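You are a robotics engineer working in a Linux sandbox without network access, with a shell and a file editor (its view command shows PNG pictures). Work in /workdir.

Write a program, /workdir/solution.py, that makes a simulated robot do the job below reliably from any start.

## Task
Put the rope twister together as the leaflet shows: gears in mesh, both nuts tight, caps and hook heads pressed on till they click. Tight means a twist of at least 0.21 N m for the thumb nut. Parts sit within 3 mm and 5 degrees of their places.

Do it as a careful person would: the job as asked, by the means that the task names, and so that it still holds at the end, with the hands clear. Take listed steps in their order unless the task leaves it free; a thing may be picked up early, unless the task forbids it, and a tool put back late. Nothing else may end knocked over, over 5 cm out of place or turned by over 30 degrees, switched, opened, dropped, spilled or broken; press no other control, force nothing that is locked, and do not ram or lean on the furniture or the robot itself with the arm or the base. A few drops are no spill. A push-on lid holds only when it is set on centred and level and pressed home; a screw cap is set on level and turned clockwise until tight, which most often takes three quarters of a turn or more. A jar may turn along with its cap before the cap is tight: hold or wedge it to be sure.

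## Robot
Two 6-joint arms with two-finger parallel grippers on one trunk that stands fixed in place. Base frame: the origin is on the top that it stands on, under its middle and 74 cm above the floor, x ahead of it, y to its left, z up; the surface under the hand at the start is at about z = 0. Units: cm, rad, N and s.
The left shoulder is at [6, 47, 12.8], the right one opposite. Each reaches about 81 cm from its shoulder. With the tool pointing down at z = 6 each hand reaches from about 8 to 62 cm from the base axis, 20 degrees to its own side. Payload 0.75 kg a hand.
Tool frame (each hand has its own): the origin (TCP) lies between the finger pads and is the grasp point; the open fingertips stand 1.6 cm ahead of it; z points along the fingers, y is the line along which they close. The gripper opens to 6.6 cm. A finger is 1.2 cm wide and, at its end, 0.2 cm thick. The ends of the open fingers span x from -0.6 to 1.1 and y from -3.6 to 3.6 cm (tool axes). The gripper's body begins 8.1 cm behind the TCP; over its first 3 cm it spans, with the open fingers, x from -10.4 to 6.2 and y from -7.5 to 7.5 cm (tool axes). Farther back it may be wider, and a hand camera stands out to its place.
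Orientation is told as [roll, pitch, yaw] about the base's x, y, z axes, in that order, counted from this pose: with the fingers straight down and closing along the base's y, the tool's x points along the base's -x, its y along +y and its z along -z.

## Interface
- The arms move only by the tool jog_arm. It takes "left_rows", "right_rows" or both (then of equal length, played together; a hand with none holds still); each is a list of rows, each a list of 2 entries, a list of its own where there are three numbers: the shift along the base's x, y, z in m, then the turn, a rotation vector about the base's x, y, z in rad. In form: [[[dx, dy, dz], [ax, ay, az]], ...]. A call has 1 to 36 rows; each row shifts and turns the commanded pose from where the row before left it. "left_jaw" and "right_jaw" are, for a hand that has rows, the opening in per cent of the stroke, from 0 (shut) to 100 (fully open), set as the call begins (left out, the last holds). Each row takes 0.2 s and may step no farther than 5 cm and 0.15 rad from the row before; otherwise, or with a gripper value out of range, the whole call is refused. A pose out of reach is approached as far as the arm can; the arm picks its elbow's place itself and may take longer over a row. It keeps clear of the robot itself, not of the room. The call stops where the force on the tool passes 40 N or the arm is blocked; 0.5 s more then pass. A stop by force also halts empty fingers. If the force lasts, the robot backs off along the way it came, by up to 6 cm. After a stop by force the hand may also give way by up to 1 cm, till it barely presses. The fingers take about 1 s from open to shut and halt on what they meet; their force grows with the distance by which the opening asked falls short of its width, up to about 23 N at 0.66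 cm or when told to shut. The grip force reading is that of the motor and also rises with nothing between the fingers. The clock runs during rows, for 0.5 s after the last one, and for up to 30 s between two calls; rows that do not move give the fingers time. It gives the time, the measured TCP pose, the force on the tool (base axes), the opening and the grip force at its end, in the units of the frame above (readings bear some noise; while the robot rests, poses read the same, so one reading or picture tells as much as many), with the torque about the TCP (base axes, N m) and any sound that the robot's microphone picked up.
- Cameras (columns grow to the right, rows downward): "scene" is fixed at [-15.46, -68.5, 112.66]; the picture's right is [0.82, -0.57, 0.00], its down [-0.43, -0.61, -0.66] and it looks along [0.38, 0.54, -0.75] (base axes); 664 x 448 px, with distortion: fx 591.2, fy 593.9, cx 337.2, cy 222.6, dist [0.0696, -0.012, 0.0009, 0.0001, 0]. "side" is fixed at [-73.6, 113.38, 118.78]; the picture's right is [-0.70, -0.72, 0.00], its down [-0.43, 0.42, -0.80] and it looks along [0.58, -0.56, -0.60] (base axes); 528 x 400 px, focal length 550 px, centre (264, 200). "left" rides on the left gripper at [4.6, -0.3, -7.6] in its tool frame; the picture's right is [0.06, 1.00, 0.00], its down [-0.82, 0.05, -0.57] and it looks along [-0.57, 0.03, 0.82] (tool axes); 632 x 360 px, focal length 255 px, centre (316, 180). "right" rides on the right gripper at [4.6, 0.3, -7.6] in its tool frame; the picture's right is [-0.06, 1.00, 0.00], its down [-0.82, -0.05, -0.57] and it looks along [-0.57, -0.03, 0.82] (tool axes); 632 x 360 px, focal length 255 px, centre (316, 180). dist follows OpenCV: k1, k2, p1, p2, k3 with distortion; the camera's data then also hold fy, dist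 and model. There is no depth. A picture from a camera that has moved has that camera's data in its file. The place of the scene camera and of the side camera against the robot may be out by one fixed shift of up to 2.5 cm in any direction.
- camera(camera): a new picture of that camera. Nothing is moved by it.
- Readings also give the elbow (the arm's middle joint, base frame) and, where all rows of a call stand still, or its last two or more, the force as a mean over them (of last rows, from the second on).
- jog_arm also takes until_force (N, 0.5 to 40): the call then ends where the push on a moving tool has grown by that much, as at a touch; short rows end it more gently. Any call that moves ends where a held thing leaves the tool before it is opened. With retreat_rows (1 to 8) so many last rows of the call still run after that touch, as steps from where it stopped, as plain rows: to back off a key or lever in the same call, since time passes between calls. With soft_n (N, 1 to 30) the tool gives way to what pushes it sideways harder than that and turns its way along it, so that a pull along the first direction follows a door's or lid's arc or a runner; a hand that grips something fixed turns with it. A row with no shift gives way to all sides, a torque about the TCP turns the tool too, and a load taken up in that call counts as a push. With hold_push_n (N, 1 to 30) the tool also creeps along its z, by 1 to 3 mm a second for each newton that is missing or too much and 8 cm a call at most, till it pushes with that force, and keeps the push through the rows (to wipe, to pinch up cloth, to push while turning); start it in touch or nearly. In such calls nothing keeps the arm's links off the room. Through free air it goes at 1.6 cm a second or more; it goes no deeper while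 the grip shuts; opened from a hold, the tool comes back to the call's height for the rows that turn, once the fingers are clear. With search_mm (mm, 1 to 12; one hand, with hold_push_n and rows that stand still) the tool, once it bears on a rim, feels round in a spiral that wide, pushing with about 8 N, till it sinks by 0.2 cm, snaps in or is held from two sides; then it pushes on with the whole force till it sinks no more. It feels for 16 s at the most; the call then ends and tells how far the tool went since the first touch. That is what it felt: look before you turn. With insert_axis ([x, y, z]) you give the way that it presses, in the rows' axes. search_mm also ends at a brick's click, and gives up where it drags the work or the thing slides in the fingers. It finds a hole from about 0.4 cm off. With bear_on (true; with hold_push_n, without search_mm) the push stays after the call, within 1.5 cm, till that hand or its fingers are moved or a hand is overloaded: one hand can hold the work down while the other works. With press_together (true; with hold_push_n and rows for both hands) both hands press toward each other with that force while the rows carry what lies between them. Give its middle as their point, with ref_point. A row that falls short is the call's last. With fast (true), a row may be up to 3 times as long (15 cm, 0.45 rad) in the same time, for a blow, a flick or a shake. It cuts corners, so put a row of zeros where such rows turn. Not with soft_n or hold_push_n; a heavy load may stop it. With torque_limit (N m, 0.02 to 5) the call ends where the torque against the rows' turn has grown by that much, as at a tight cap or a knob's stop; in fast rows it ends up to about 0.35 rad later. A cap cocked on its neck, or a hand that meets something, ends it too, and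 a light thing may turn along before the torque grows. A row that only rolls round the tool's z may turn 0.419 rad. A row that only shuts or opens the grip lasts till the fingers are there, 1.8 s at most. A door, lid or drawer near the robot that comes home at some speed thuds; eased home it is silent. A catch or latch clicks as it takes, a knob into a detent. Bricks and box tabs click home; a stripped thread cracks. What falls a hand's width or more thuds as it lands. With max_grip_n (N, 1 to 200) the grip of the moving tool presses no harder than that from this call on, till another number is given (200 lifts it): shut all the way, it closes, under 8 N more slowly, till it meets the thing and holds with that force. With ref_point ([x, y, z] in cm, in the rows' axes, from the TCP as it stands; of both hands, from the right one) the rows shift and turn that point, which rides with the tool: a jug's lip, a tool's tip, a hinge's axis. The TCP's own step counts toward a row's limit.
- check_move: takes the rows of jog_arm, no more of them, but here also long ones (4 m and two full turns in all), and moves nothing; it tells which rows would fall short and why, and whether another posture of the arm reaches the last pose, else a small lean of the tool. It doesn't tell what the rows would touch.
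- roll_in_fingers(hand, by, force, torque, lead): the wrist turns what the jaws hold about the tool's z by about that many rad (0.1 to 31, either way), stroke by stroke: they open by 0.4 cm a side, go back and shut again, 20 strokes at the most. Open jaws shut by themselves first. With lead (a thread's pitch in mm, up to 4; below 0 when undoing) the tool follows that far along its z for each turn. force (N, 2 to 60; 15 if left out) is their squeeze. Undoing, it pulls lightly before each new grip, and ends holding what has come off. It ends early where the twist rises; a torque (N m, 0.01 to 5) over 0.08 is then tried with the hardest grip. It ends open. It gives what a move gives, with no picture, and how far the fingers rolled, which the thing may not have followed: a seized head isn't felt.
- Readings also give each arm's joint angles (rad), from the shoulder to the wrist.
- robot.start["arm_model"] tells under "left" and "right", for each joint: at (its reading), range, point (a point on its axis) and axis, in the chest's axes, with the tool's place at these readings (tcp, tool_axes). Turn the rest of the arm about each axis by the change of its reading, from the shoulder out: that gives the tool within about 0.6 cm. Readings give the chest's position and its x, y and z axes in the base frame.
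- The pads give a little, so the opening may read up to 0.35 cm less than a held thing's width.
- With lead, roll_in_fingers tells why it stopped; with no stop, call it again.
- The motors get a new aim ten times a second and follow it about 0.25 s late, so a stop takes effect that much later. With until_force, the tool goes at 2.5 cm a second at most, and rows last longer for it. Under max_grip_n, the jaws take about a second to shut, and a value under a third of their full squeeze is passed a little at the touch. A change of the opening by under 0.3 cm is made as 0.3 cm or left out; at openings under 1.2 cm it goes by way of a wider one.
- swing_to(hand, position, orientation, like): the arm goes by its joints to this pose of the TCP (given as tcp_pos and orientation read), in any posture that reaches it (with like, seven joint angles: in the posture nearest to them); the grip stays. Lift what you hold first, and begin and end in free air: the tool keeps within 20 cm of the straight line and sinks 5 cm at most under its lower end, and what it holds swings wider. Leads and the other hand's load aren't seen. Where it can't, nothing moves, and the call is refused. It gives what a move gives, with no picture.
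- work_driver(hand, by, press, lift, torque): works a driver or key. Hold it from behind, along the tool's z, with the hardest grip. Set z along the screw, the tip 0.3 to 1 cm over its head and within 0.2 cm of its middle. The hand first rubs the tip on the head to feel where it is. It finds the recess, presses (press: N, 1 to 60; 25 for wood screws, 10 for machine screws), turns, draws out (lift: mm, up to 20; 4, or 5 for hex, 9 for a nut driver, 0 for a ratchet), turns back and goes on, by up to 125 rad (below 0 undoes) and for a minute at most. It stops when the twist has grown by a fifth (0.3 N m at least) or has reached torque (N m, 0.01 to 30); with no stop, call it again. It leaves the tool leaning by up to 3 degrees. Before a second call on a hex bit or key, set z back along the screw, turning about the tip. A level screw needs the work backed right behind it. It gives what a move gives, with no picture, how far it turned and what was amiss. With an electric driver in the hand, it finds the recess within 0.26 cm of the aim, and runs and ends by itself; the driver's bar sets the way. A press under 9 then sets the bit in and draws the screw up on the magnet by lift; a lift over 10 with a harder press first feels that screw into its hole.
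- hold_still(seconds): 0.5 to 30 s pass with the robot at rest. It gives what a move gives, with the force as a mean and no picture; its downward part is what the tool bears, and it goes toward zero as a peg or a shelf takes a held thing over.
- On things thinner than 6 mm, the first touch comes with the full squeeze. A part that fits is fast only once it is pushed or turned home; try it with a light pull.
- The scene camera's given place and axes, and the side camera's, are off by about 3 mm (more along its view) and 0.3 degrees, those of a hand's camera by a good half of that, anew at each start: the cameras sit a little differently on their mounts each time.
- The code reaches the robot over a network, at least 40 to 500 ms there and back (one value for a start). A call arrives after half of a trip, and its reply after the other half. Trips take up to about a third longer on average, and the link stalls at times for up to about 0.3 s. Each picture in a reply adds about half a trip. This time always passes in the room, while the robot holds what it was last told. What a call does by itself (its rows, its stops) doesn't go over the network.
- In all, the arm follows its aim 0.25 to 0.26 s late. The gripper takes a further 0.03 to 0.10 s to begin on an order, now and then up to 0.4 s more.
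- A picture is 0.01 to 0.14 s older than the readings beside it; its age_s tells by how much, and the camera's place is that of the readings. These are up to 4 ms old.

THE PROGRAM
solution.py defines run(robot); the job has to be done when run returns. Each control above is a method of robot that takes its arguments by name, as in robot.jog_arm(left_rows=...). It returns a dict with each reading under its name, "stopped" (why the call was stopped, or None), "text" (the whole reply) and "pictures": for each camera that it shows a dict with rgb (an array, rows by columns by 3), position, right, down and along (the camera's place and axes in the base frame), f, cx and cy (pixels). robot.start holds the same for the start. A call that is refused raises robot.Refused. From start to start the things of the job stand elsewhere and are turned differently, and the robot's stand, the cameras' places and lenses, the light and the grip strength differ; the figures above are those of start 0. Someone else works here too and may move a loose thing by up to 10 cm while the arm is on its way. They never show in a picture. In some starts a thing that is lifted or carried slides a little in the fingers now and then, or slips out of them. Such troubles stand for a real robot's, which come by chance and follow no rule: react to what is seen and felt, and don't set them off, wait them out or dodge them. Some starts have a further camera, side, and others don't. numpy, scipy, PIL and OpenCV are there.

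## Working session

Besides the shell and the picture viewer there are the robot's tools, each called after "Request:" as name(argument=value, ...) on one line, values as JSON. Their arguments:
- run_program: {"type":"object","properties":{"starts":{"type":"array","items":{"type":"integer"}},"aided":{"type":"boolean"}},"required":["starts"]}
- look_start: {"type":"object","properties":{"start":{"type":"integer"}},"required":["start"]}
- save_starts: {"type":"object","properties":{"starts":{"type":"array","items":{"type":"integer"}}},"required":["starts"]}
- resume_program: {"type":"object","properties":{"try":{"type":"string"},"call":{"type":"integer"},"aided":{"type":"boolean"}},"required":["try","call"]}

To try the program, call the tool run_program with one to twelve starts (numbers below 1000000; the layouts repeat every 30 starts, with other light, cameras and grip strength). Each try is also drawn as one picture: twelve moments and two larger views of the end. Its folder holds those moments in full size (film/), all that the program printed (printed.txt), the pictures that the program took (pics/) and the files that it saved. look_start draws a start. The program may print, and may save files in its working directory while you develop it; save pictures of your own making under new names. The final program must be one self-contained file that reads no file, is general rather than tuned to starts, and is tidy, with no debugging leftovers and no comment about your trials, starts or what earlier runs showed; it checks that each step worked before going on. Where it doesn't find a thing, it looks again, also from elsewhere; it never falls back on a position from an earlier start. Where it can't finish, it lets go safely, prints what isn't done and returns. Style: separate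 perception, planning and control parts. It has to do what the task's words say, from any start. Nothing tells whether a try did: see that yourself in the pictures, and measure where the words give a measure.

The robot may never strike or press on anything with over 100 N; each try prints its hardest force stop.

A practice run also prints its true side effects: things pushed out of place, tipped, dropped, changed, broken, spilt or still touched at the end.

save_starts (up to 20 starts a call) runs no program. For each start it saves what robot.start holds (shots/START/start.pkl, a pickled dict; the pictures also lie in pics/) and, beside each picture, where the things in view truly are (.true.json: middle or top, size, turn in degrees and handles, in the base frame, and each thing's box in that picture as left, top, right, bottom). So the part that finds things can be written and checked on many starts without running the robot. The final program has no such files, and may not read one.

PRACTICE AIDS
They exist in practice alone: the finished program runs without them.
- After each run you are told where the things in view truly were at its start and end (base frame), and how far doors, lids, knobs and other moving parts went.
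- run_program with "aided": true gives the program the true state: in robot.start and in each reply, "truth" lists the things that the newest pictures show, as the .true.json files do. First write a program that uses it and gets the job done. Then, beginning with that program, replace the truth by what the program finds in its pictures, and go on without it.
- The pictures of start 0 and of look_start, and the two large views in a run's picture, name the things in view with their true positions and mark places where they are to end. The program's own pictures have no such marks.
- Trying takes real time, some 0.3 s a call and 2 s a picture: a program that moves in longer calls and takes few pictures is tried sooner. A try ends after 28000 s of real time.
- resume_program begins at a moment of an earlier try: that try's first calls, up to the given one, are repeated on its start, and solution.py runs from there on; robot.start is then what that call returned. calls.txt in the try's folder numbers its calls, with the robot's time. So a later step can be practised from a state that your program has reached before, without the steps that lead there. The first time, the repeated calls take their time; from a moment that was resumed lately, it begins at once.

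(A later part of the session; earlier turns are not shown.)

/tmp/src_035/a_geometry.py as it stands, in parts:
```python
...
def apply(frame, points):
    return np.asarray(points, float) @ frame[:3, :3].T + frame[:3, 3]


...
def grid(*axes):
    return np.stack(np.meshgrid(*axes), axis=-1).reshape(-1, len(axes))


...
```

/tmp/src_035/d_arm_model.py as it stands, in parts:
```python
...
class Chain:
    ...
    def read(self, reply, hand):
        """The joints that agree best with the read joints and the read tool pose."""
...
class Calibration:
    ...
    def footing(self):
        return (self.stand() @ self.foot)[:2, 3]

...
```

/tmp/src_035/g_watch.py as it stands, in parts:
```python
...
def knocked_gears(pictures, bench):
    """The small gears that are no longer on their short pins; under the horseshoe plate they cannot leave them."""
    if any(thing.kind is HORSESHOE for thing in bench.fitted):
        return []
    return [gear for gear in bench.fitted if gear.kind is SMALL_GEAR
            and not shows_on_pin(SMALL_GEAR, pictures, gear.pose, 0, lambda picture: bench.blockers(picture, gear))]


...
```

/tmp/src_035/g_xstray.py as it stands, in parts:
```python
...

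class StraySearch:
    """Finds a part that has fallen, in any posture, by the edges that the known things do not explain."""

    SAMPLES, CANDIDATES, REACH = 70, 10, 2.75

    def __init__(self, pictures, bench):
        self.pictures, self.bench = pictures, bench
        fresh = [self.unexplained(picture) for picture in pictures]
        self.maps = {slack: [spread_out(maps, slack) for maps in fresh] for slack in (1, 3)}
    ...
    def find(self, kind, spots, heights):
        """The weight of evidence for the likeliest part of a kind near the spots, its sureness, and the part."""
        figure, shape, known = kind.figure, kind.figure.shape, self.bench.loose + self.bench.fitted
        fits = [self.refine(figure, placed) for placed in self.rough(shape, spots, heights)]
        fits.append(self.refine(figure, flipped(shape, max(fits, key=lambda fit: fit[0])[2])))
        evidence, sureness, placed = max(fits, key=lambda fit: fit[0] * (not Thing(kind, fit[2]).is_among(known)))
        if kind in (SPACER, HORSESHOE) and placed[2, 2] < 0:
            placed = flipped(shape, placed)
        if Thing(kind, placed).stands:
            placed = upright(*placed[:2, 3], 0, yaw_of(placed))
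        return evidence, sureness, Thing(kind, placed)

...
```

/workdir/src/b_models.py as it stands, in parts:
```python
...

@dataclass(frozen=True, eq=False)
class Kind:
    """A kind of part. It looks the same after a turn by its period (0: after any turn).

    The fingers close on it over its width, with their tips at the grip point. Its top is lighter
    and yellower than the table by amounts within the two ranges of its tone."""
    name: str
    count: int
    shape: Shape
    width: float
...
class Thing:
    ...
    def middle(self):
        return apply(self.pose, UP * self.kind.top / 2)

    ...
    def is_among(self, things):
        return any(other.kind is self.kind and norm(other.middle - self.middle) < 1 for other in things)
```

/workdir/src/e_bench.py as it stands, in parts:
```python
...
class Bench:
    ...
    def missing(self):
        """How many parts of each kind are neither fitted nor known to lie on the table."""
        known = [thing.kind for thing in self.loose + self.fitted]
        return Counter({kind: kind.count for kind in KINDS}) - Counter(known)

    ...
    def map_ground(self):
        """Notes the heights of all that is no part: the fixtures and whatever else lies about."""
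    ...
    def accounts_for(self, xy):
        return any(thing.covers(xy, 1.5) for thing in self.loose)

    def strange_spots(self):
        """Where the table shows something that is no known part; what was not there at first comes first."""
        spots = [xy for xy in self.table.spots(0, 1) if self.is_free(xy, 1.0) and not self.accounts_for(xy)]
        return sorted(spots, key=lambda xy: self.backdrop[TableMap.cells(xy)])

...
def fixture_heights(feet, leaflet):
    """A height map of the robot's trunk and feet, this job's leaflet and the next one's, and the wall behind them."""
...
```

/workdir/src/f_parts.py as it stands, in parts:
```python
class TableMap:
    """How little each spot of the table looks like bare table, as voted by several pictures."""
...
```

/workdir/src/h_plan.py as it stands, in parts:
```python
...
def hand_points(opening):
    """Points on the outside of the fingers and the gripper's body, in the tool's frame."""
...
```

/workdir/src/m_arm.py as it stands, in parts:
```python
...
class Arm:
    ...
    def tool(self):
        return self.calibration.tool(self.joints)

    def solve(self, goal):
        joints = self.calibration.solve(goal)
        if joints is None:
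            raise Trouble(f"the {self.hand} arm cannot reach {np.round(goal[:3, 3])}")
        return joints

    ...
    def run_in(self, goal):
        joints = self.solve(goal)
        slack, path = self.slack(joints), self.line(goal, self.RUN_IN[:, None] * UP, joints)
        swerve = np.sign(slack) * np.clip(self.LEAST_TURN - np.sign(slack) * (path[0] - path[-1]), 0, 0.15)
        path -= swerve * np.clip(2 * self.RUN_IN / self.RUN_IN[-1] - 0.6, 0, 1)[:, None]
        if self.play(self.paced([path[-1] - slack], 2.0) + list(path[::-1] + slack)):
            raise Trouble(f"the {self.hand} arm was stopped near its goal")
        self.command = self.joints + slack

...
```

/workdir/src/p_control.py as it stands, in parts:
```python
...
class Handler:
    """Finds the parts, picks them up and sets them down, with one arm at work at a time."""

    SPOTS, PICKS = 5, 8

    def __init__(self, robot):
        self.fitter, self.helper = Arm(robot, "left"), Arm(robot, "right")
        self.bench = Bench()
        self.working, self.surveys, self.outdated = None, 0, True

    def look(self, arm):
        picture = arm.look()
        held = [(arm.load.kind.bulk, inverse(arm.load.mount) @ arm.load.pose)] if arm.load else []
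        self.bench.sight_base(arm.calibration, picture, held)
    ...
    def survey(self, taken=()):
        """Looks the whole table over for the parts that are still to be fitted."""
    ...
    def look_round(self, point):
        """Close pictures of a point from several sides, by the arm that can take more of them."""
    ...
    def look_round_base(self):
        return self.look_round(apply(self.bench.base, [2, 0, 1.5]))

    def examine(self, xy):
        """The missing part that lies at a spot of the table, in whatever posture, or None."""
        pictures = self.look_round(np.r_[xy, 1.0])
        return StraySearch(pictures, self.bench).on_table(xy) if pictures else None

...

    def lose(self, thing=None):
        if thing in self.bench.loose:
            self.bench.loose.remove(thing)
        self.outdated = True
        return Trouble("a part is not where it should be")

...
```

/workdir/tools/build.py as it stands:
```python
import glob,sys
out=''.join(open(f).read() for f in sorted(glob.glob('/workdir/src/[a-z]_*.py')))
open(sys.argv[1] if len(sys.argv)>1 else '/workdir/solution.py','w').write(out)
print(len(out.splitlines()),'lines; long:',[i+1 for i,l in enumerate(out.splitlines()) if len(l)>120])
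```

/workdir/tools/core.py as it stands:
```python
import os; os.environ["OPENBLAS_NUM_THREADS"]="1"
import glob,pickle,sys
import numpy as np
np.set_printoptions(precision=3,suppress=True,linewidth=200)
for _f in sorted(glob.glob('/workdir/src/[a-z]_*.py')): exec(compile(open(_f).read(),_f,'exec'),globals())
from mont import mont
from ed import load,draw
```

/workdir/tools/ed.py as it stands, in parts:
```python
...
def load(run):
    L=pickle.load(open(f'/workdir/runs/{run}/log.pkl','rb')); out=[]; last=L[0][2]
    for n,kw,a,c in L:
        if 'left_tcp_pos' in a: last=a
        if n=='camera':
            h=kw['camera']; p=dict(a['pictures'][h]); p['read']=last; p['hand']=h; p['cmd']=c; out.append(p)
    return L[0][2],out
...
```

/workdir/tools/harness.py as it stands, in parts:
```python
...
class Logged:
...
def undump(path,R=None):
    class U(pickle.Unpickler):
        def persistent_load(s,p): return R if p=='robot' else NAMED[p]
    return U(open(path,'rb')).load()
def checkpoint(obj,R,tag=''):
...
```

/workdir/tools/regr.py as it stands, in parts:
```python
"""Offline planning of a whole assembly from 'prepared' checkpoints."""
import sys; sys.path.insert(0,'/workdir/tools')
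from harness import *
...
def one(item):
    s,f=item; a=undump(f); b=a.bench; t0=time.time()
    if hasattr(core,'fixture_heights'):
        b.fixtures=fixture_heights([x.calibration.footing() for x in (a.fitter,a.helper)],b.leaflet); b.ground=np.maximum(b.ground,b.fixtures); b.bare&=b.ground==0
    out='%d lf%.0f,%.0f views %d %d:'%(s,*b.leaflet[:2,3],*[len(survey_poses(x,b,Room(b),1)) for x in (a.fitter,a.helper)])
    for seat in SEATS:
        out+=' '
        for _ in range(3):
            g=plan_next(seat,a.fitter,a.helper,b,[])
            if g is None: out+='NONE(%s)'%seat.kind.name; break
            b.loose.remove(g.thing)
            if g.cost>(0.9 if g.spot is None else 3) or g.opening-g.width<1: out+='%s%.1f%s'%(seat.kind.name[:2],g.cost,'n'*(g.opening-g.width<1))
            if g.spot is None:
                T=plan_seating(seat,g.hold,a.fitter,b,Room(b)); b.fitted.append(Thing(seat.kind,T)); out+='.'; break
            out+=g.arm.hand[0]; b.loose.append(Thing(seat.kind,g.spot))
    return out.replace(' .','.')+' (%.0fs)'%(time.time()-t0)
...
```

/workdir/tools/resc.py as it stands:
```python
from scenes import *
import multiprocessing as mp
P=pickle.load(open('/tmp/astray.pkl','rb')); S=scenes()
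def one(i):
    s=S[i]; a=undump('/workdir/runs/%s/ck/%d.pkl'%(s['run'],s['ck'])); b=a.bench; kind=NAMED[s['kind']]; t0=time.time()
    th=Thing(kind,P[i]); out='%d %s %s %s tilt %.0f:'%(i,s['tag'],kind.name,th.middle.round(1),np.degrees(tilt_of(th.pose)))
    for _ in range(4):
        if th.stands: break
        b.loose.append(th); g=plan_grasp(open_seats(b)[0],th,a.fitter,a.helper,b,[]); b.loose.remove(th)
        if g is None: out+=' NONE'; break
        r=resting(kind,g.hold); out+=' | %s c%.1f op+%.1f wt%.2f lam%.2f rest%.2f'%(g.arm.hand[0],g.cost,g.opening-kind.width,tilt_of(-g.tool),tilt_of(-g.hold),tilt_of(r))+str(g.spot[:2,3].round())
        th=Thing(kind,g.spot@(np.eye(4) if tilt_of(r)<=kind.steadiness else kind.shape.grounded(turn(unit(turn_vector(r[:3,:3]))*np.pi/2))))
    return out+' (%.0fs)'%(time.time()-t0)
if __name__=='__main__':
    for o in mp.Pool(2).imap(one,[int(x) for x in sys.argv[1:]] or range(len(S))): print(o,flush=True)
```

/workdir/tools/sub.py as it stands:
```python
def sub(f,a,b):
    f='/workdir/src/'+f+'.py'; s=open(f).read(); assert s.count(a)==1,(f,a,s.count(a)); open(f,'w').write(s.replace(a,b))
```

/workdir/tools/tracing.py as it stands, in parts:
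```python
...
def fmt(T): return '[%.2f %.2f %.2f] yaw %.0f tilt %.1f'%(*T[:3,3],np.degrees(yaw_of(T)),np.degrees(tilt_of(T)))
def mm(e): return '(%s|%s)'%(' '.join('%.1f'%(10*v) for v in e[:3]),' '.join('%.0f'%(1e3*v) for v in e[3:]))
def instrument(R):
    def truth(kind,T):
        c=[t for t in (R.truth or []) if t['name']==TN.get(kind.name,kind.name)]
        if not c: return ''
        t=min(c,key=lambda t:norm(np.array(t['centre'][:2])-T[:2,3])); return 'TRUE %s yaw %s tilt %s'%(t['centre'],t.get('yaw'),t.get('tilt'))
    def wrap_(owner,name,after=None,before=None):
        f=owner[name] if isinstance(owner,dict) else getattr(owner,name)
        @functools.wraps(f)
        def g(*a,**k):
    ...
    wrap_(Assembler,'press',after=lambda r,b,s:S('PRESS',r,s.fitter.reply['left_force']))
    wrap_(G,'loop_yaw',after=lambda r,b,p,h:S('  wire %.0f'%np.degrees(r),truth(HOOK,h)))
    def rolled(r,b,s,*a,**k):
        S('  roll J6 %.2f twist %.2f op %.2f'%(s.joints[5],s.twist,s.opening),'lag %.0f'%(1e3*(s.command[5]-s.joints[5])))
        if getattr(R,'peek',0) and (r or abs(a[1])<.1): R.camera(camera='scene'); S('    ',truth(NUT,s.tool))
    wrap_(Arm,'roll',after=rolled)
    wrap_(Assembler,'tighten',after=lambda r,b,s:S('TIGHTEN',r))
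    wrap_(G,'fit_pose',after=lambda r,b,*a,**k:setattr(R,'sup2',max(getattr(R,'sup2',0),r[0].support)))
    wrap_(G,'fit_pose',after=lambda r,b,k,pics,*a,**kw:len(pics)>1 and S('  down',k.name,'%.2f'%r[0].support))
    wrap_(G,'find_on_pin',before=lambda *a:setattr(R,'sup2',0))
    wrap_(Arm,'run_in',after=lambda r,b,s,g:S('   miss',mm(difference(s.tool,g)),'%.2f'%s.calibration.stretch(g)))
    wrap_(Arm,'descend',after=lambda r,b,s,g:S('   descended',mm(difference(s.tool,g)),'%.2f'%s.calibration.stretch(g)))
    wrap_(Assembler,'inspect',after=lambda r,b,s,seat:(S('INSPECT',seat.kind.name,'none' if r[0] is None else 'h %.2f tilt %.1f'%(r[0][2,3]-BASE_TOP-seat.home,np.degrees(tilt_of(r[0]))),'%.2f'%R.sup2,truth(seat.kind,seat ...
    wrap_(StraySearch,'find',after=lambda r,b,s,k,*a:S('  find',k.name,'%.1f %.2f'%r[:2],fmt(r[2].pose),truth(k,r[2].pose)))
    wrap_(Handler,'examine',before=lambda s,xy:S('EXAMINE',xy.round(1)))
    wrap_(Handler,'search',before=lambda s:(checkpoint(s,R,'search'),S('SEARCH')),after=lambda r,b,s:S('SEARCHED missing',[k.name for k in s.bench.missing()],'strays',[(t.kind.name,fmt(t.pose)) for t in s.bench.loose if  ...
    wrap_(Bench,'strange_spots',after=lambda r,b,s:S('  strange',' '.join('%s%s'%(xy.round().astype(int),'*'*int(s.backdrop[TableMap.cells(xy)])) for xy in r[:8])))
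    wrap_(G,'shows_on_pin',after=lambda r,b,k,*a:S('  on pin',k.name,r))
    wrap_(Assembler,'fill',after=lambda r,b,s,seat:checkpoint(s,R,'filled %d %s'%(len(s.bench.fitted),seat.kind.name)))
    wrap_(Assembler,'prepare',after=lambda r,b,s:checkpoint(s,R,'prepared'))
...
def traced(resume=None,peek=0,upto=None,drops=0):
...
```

```bash
cd /workdir && cat > /tmp/ed2.py <<'E'
import sys; sys.path.insert(0,'/workdir/tools')
from sub import sub
sub('m_arm','path[-1]), 0, 0.15)','path[-1]), 0, 0.05)')
sub('g_xstray','''class StraySearch:''','''@dataclass
class Find:
    """A part as some pictures seem to show it, with the weight of their evidence and how sure that is."""
    evidence: float
    sureness: float
    thing: Thing


class StraySearch:''')
sub('g_xstray','''        """The weight of evidence for the likeliest part of a kind near the spots, its sureness, and the part."""''',
'''        """The likeliest part of a kind near the spots."""''')
s=open('/workdir/src/g_xstray.py').read()
a=s.index('        return evidence, sureness, Thing(kind, placed)')
s=s[:a]+'''        return Find(evidence, sureness, Thing(kind, placed))

    @staticmethod
    def likeliest(finds, least):
        return max((find for find in finds if find.sureness > least), key=lambda find: find.evidence, default=None)

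    def on_table(self, xy):
        """The missing part that seems to lie on the table at a spot, or None."""
        finds = []
        for kind in self.bench.missing():
            steps = np.arange(np.ceil(kind.shape.radius / self.REACH))
            finds.append(self.find(kind, xy + 2 * self.REACH * (grid(steps, steps) - steps.mean()), np.zeros(1)))
        return self.likeliest(finds, 0.27)

    def on_base(self):
        """A missing part that seems to lie on the base, or None."""
        spots = apply(self.bench.base, grid([-6, 0, 6, 11], [-5.5, 0, 5.5], [0]))[:, :2]
        return self.likeliest([self.find(kind, spots, np.arange(1.3, 7, 0.5)) for kind in self.bench.missing()], 0.2)
'''
open('/workdir/src/g_xstray.py','w').write(s)
s=open('/workdir/src/p_control.py').read()
a=s.index('    def examine(self, xy):'); b=s.index('    def lose(self')
s=s[:a]+'''    def confirm(self, thing):
        """Looks closely at a part that seems to stand in a new place: it may be upside down, or no part at all."""
        pictures = self.look_round(thing.middle)
        if len(pictures) > 1:
            self.bench.loose.remove(thing)
            if find := StraySearch(pictures, self.bench).on_table(thing.xy):
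                self.bench.loose.append(find.thing)

    def examine(self, xy):
        """The missing part that seems to lie at a spot of the table, in whatever posture, or None."""
        pictures = self.look_round(np.r_[xy, 1.0])
        return StraySearch(pictures, self.bench).on_table(xy) if pictures else None

    def search(self):
        """Surveys the table anew, and looks closely at what has changed on it and at the base.

        A doubtful find on the table counts only if its part turns up nowhere else."""
        bench, former, doubtful = self.bench, [thing for thing in self.bench.loose if thing.stands], []
        self.survey()
        for newcomer in [thing for thing in bench.loose if not thing.is_among(former)]:
            self.confirm(newcomer)
        for xy in bench.strange_spots()[:self.SPOTS]:
            if bench.missing() and not bench.accounts_for(xy) and (find := self.examine(xy)):
                if find.sureness > self.SURE:
                    bench.loose.append(find.thing)
                elif find.sureness > self.LIKELY:
                    doubtful.append(find)
        bench.map_ground()
        pictures = self.look_round_base()
        while bench.missing() and (find := StraySearch(pictures, bench).on_base()):
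            bench.loose.append(find.thing)
        for find in sorted(doubtful, key=lambda find: -find.evidence):
            if find.thing.kind in bench.missing() and not bench.accounts_for(find.thing.middle[:2]):
                bench.loose.append(find.thing)
                bench.map_ground()
        if all(thing.stands for thing in bench.loose):
            for gear in knocked_gears(pictures, bench):
                bench.fitted.remove(gear)
                self.outdated = True

'''+s[b:]
s=s.replace('''    SPOTS, PICKS = 5, 8
''','''    SPOTS, PICKS = 5, 8
    SURE, LIKELY = 0.5, 0.35
''')
open('/workdir/src/p_control.py','w').write(s)
t=open('/workdir/tools/tracing.py').read()
t=t.replace("""S('  find',k.name,'%.1f %.2f'%r[:2],fmt(r[2].pose),truth(k,r[2].pose)))""","""S('  find',k.name,'%.1f %.2f'%(r.evidence,r.sureness),fmt(r.thing.pose),truth(k,r.thing.pose)))
    wrap_(Handler,'confirm',before=lambda s,t:S('CONFIRM',t.kind.name,t.xy.round(1)))
    wrap_(G,'plan_route',after=lambda r,b,arm,goal,room:route_note(S,arm,r,room))""")
t=t.replace("""    wrap_(G,'fit_pose',after=lambda r,b,k,pics,*a,**kw:len(pics)>1 and S(""","""    wrap_(G,'fit_pose',after=lambda r,b,k,pics,g,spread,*a,**kw:len(pics)>1 and spread[3]<.1 and S(""")
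t=t.replace("def instrument(R):","""def route_note(S,arm,route,room):
    J=[arm.joints]+[arm.calibration.solve(t) for t in route]
    if any(j is None for j in J): return S('  route unreachable')
    P=hand_points(round(arm.opening,1)); c=[min(room.at(apply(arm.calibration.tool(a+k*(b-a)),P)).min() for k in np.linspace(0,1,10)) for a,b in zip(J,J[1:])]
    if min(c)<0.3: S('  route clearance',np.round(c,1))
def instrument(R):""")
open('/workdir/tools/tracing.py','w').write(t)
E
python3 /tmp/ed2.py; python3 tools/regr.py > /tmp/regr1.txt 2>&1; cat /tmp/regr1.txt; python3 tools/resc.py 2>&1 | cut -c1-190
```

```text
multiprocessing.pool.RemoteTraceback: 
"""
Traceback (most recent call last):
  File "/workdir/tools/regr.py", line 15, in one
    b.fixtures=fixture_heights([x.calibration.footing() for x in (a.fitter,a.helper)],b.leaflet); b.ground=np.maximum(b.ground,b.fixtures); b.bare&=b.ground==0
                                                                                                           ~~~~~~~~~~^^^^^^^^^^^^^^^^^^^^^
ValueError: operands could not be broadcast together with shapes (312,384) (332,384) 
"""

The above exception was the direct cause of the following exception:

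Traceback (most recent call last):
  File "/workdir/tools/regr.py", line 30, in <module>
    for o in mp.Pool(2).imap(one,[(s,P[s]) for s in ([int(x) for x in sys.argv[1:]] or sorted(P))]): print(o,flush=True)
             ~~~~~~~~~~~~~~~^^^^^^^^^^^^^^^^^^^^^^^^^^^^^^^^^^^^^^^^^^^^^^^^^^^^^^^^^^^^^^^^^^^^^^^
ValueError: operands could not be broadcast together with shapes (312,384) (332,384) 
multiprocessing.pool.RemoteTraceback: 
"""
Traceback (most recent call last):
  File "/workdir/tools/resc.py", line 9, in one
    b.loose.append(th); g=plan_grasp(open_seats(b)[0],th,a.fitter,a.helper,b,[]); b.loose.remove(th)
                          ~~~~~~~~~~^^^^^^^^^^^^^^^^^^^^^^^^^^^^^^^^^^^^^^^^^^^^
  File "/workdir/src/h_plan.py", line 279, in plan_grasp
    cost, spot = plan_spot(thing.kind, option.arm, option.hold, thing.xy, fitter, bench, room)
                 ~~~~~~~~~^^^^^^^^^^^^^^^^^^^^^^^^^^^^^^^^^^^^^^^^^^^^^^^^^^^^^^^^^^^^^^^^^^^^
  File "/workdir/src/h_plan.py", line 246, in plan_spot
    space = room.at(np.c_[xy, np.zeros(len(xy))]) - kind.shape.radius - tilt_of(settled)
            ~~~~~~~^^^^^^^^^^^^^^^^^^^^^^^^^^^^^^
  File "/workdir/src/h_plan.py", line 134, in at
    return self.fields[(np.maximum(level, 0), *TableMap.cells(points[..., :2]))]
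           ~~~~~~~~~~~^^^^^^^^^^^^^^^^^^^^^^^^^^^^^^^^^^^^^^^^^^^^^^^^^^^^^^^^^^
IndexError: index 312 is out of bounds for axis 1 with size 312
"""

The above exception was the direct cause of the following exception:

Traceback (most recent call last):
  File "/workdir/tools/resc.py", line 15, in <module>
    for o in mp.Pool(2).imap(one,[int(x) for x in sys.argv[1:]] or range(len(S))): print(o,flush=True)
             ~~~~~~~~~~~~~~~^^^^^^^^^^^^^^^^^^^^^^^^^^^^^^^^^^^^^^^^^^^^^^^^^^^^^
IndexError: index 312 is out of bounds for axis 1 with size 312
```

```bash
cd /workdir && python3 - <<'E'
t=open('tools/harness.py').read()
t=t.replace("    return U(open(path,'rb')).load()","""    a=U(open(path,'rb')).load(); b=a.bench
    if b.ground.shape!=TableMap.SIZE and b.leaflet is not None:
        pad=lambda m:np.pad(m,((0,TableMap.SIZE[0]-m.shape[0]),(0,0)))
        b.fixtures=fixture_heights([x.calibration.footing() for x in (a.fitter,a.helper)],b.leaflet); b.ground=np.maximum(pad(b.ground),b.fixtures); b.bare=pad(b.bare)&(b.ground==0)
        b.backdrop=pad(b.backdrop) if getattr(b,'backdrop',None) is not None else None
    return a""")
open('tools/harness.py','w').write(t)
t=open('tools/regr.py').read()
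a=t.index("    if hasattr(core"); b=t.index("    out='%d lf")
open('tools/regr.py','w').write(t[:a]+t[b:])
E
python3 tools/regr.py > /tmp/regr1.txt 2>&1; cat /tmp/regr1.txt; python3 tools/resc.py 2>&1 | cut -c1-190
```

```text
3 lf47,18 views 9 7: ce0.9... r...... r.. r... r. (11s)
4 lf50,16 views 9 7:. r. r. r...... r.. l... r. (19s)
5 lf52,9 views 9 7:.. r. r. r..... r..... ho1.0. (11s)
6 lf50,12 views 9 7:... r...... r.. r... l. (11s)
7 lf51,12 views 9 7:.. r. r..... r. r. r. r... r. (17s)
8 lf48,6 views 9 7:. r. r. r... l... r.. r... r. (20s)
9 lf50,15 views 9 7:.. r. r. r....... l... r. (14s)
10 lf46,18 views 9 7:.... r.. l.. r. r.. r... r. (13s)
11 lf52,14 views 9 7:. r. r. r... l... r. r. r.... (18s)
12 lf52,12 views 9 7:.. r. r...... r. r. l.... (16s)
13 lf52,13 views 9 7:. r. r. r... l.. r. r...... (18s)
14 lf51,18 views 9 7:.. r. r. l.. sp3.7l.. r. r.. ax1.2... r. (18s)
15 lf48,8 views 9 7:.. sm0.9. r..... th1.1. r.. r.. l. r. (13s)
16 lf49,21 views 9 7:.. r. r...... r. r. l... r. (15s)
17 lf51,6 views 9 7:.. r. r. cr1.2..... r... ho1.2. r. l. (16s)
18 lf52,12 views 9 7:.. r. r. r.... r. r..... r. (15s)
19 lf52,13 views 9 7:.. r. r..... th1.0. r. ax1.2. r.... (13s)
20 lf51,12 views 9 7:. r. r. l...... r.. r.. ho1.2. ho1.6. (18s)
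21 lf53,14 views 9 7:.. r. r. r.... r. r.. r... ho1.6. (17s)
23 lf49,20 views 9 7:. r. r. r...... r.. r.. ho1.7. r. (19s)
24 lf50,11 views 9 7:. sm1.0. r. r... l.. r. r.. r.... (17s)
25 lf52,13 views 9 7:. sm1.2. r. r..... th1.1. r. r. l.... (15s)
27 lf51,20 views 9 7:. r. r. r. r... ho1.7.. r.. r.. r. l. (18s)
29 lf52,12 views 9 7:.. r. r..... r. r.. r.. r. r. (15s)
0 base centre gear [31.5 16.5  5.9] tilt 52: | l c2.1 op+1.6 wt0.38 lam0.52 rest0.00[18. 28.] (2s)
1 table spacer [25.7 29.8  0.6] tilt 0: (0s)
2 base small gear [33.8 17.4  5.1] tilt 0: | l c1.4 op+1.6 wt0.00 lam0.00 rest0.00[30. 28.] (2s)
3 base crank gear [35.  12.9  7.6] tilt 36: | l c1.9 op+1.6 wt0.10 lam0.52 rest0.00[19.  5.] (4s)
4 table thumb nut [16.7 10.5  1. ] tilt 179: | l c8.1 op+1.6 wt0.53 lam2.62 rest1.86[18. 11.] | l c2.8 op+1.6 wt0.52 lam1.05 rest0.29[19. 12.] (6s)
5 table hook head [28.3 31.4  1.2] tilt 88: | l c2.8 op+1.6 wt0.51 lam1.05 rest0.29[30. 29.] (1s)
6 base spacer [36.8 15.1  3.4] tilt 29: | l c2.9 op+1.6 wt0.50 lam0.00 rest0.00[39. 26.] (2s)
7 table hook head [47.4 -9.1  1.2] tilt 88: | r c7.4 op+1.6 wt0.19 lam1.70 rest1.57[15.  5.] | l c2.9 op+1.6 wt0.52 lam1.05 rest0.29[15.  4.] (9s)
8 table hook head [34.9 35.8  1.1] tilt 91: | l c4.6 op+1.6 wt0.63 lam1.05 rest0.29[38. 27.] (1s)
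9 base horseshoe plate [30.  17.7  6.4] tilt 9: | l c4.2 op+1.6 wt0.10 lam0.13 rest0.00[12. 25.] (2s)
10 table hook head [ 32.6 -18.    1.2] tilt 89: | r c3.6 op+1.6 wt0.52 lam1.05 rest0.29[29.  3.] (1s)
11 table axle cap [44.2 -0.7  1. ] tilt 91: | r c9.1 op+1.3 wt0.45 lam1.57 rest1.57[23.  0.] | r c3.2 op+1.6 wt0.52 lam1.05 rest0.29[24.  1.] (3s)
12 base horseshoe plate [36.3 14.2  5.2] tilt 22: | l c2.7 op+1.6 wt0.38 lam0.00 rest0.00[33. 33.] (1s)
13 table hook head [14.9 10.   2. ] tilt 0: (0s)
14 base thumb nut [36.1 16.5  4.5] tilt 59: | l c5.2 op+1.6 wt0.78 lam0.26 rest0.00[35. 28.] (1s)
15 table hook head [11.6 24.   1. ] tilt 91: | l c3.3 op+1.6 wt0.68 lam0.92 rest0.29[19. 20.] (1s)
16 base thumb nut [32.9 18.2  5.1] tilt 1: | l c2.6 op+1.6 wt0.02 lam0.00 rest0.00[22. 17.] (1s)
17 table hook head [10.1 32.5  1.1] tilt 89: | l c12.7 op+0.8 wt0.84 lam2.36 rest1.60[21. 26.] | l c3.4 op+1.6 wt0.65 lam0.92 rest0.29[22. 25.] (4s)
18 table hook head [27.3 31.7  1.1] tilt 91: | l c2.9 op+1.6 wt0.55 lam1.05 rest0.29[30. 30.] (1s)
19 table axle cap [16.5 -3.2  1. ] tilt 177: | r c8.8 op+1.6 wt0.60 lam2.49 rest1.73[21.  1.] | l c3.8 op+1.6 wt0.65 lam0.92 rest0.29[22.  2.] (6s)
20 base axle cap [35.6 22.4  4. ] tilt 89: | l c11.0 op+1.3 wt0.46 lam1.57 rest1.57[35. 35.] | l c3.2 op+1.6 wt0.52 lam1.05 rest0.29[35. 34.] (11s)
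21 table hook head [43.3 -2.9  1.2] tilt 89: | r c7.2 op+1.6 wt0.19 lam1.70 rest1.57[25.  2.] | l c3.5 op+1.6 wt0.65 lam0.92 rest0.29[25.  2.] (49s)
22 base hook head [33.2 15.6  4. ] tilt 90: | l c13.8 op+0.8 wt0.35 lam1.83 rest1.57[19. 18.] | l c3.7 op+1.6 wt0.58 lam1.05 rest0.29[20. 17.] (2s)
23 base small gear [31.1  9.7  4.4] tilt 23: | l c1.6 op+1.6 wt0.39 lam0.00 rest0.00[21. 12.] (3s)
24 table axle cap [ 10.2 -20.7   1. ] tilt 179: | r c9.2 op+1.6 wt0.54 lam2.62 rest1.86[21.  0.] | l c3.5 op+1.6 wt0.52 lam1.05 rest0.29[21.  0.] (9s)
25 table spacer [18.2 39.2  0.6] tilt 0: (0s)
26 table spacer [21.4 27.2  0.6] tilt 0: (0s)
```

```bash
cd /workdir && cat > solution.py <<'E'
import sys; sys.path.insert(0,'/workdir/tools')
from tracing import traced
run=traced()
E
rm -rf /tmp/src_036; cp -r src /tmp/src_036; python3 tools/build.py /tmp/sol.py; python3 -c "import ast;ast.parse(open('/tmp/sol.py').read())"; python3 -m pyflakes /tmp/sol.py 2>&1 | head; df -h /workdir | tail -1
```

```text
2377 lines; long: []
python3.13: No module named pyflakes
/dev/vda        252G  7.8G   74G  10% /
```

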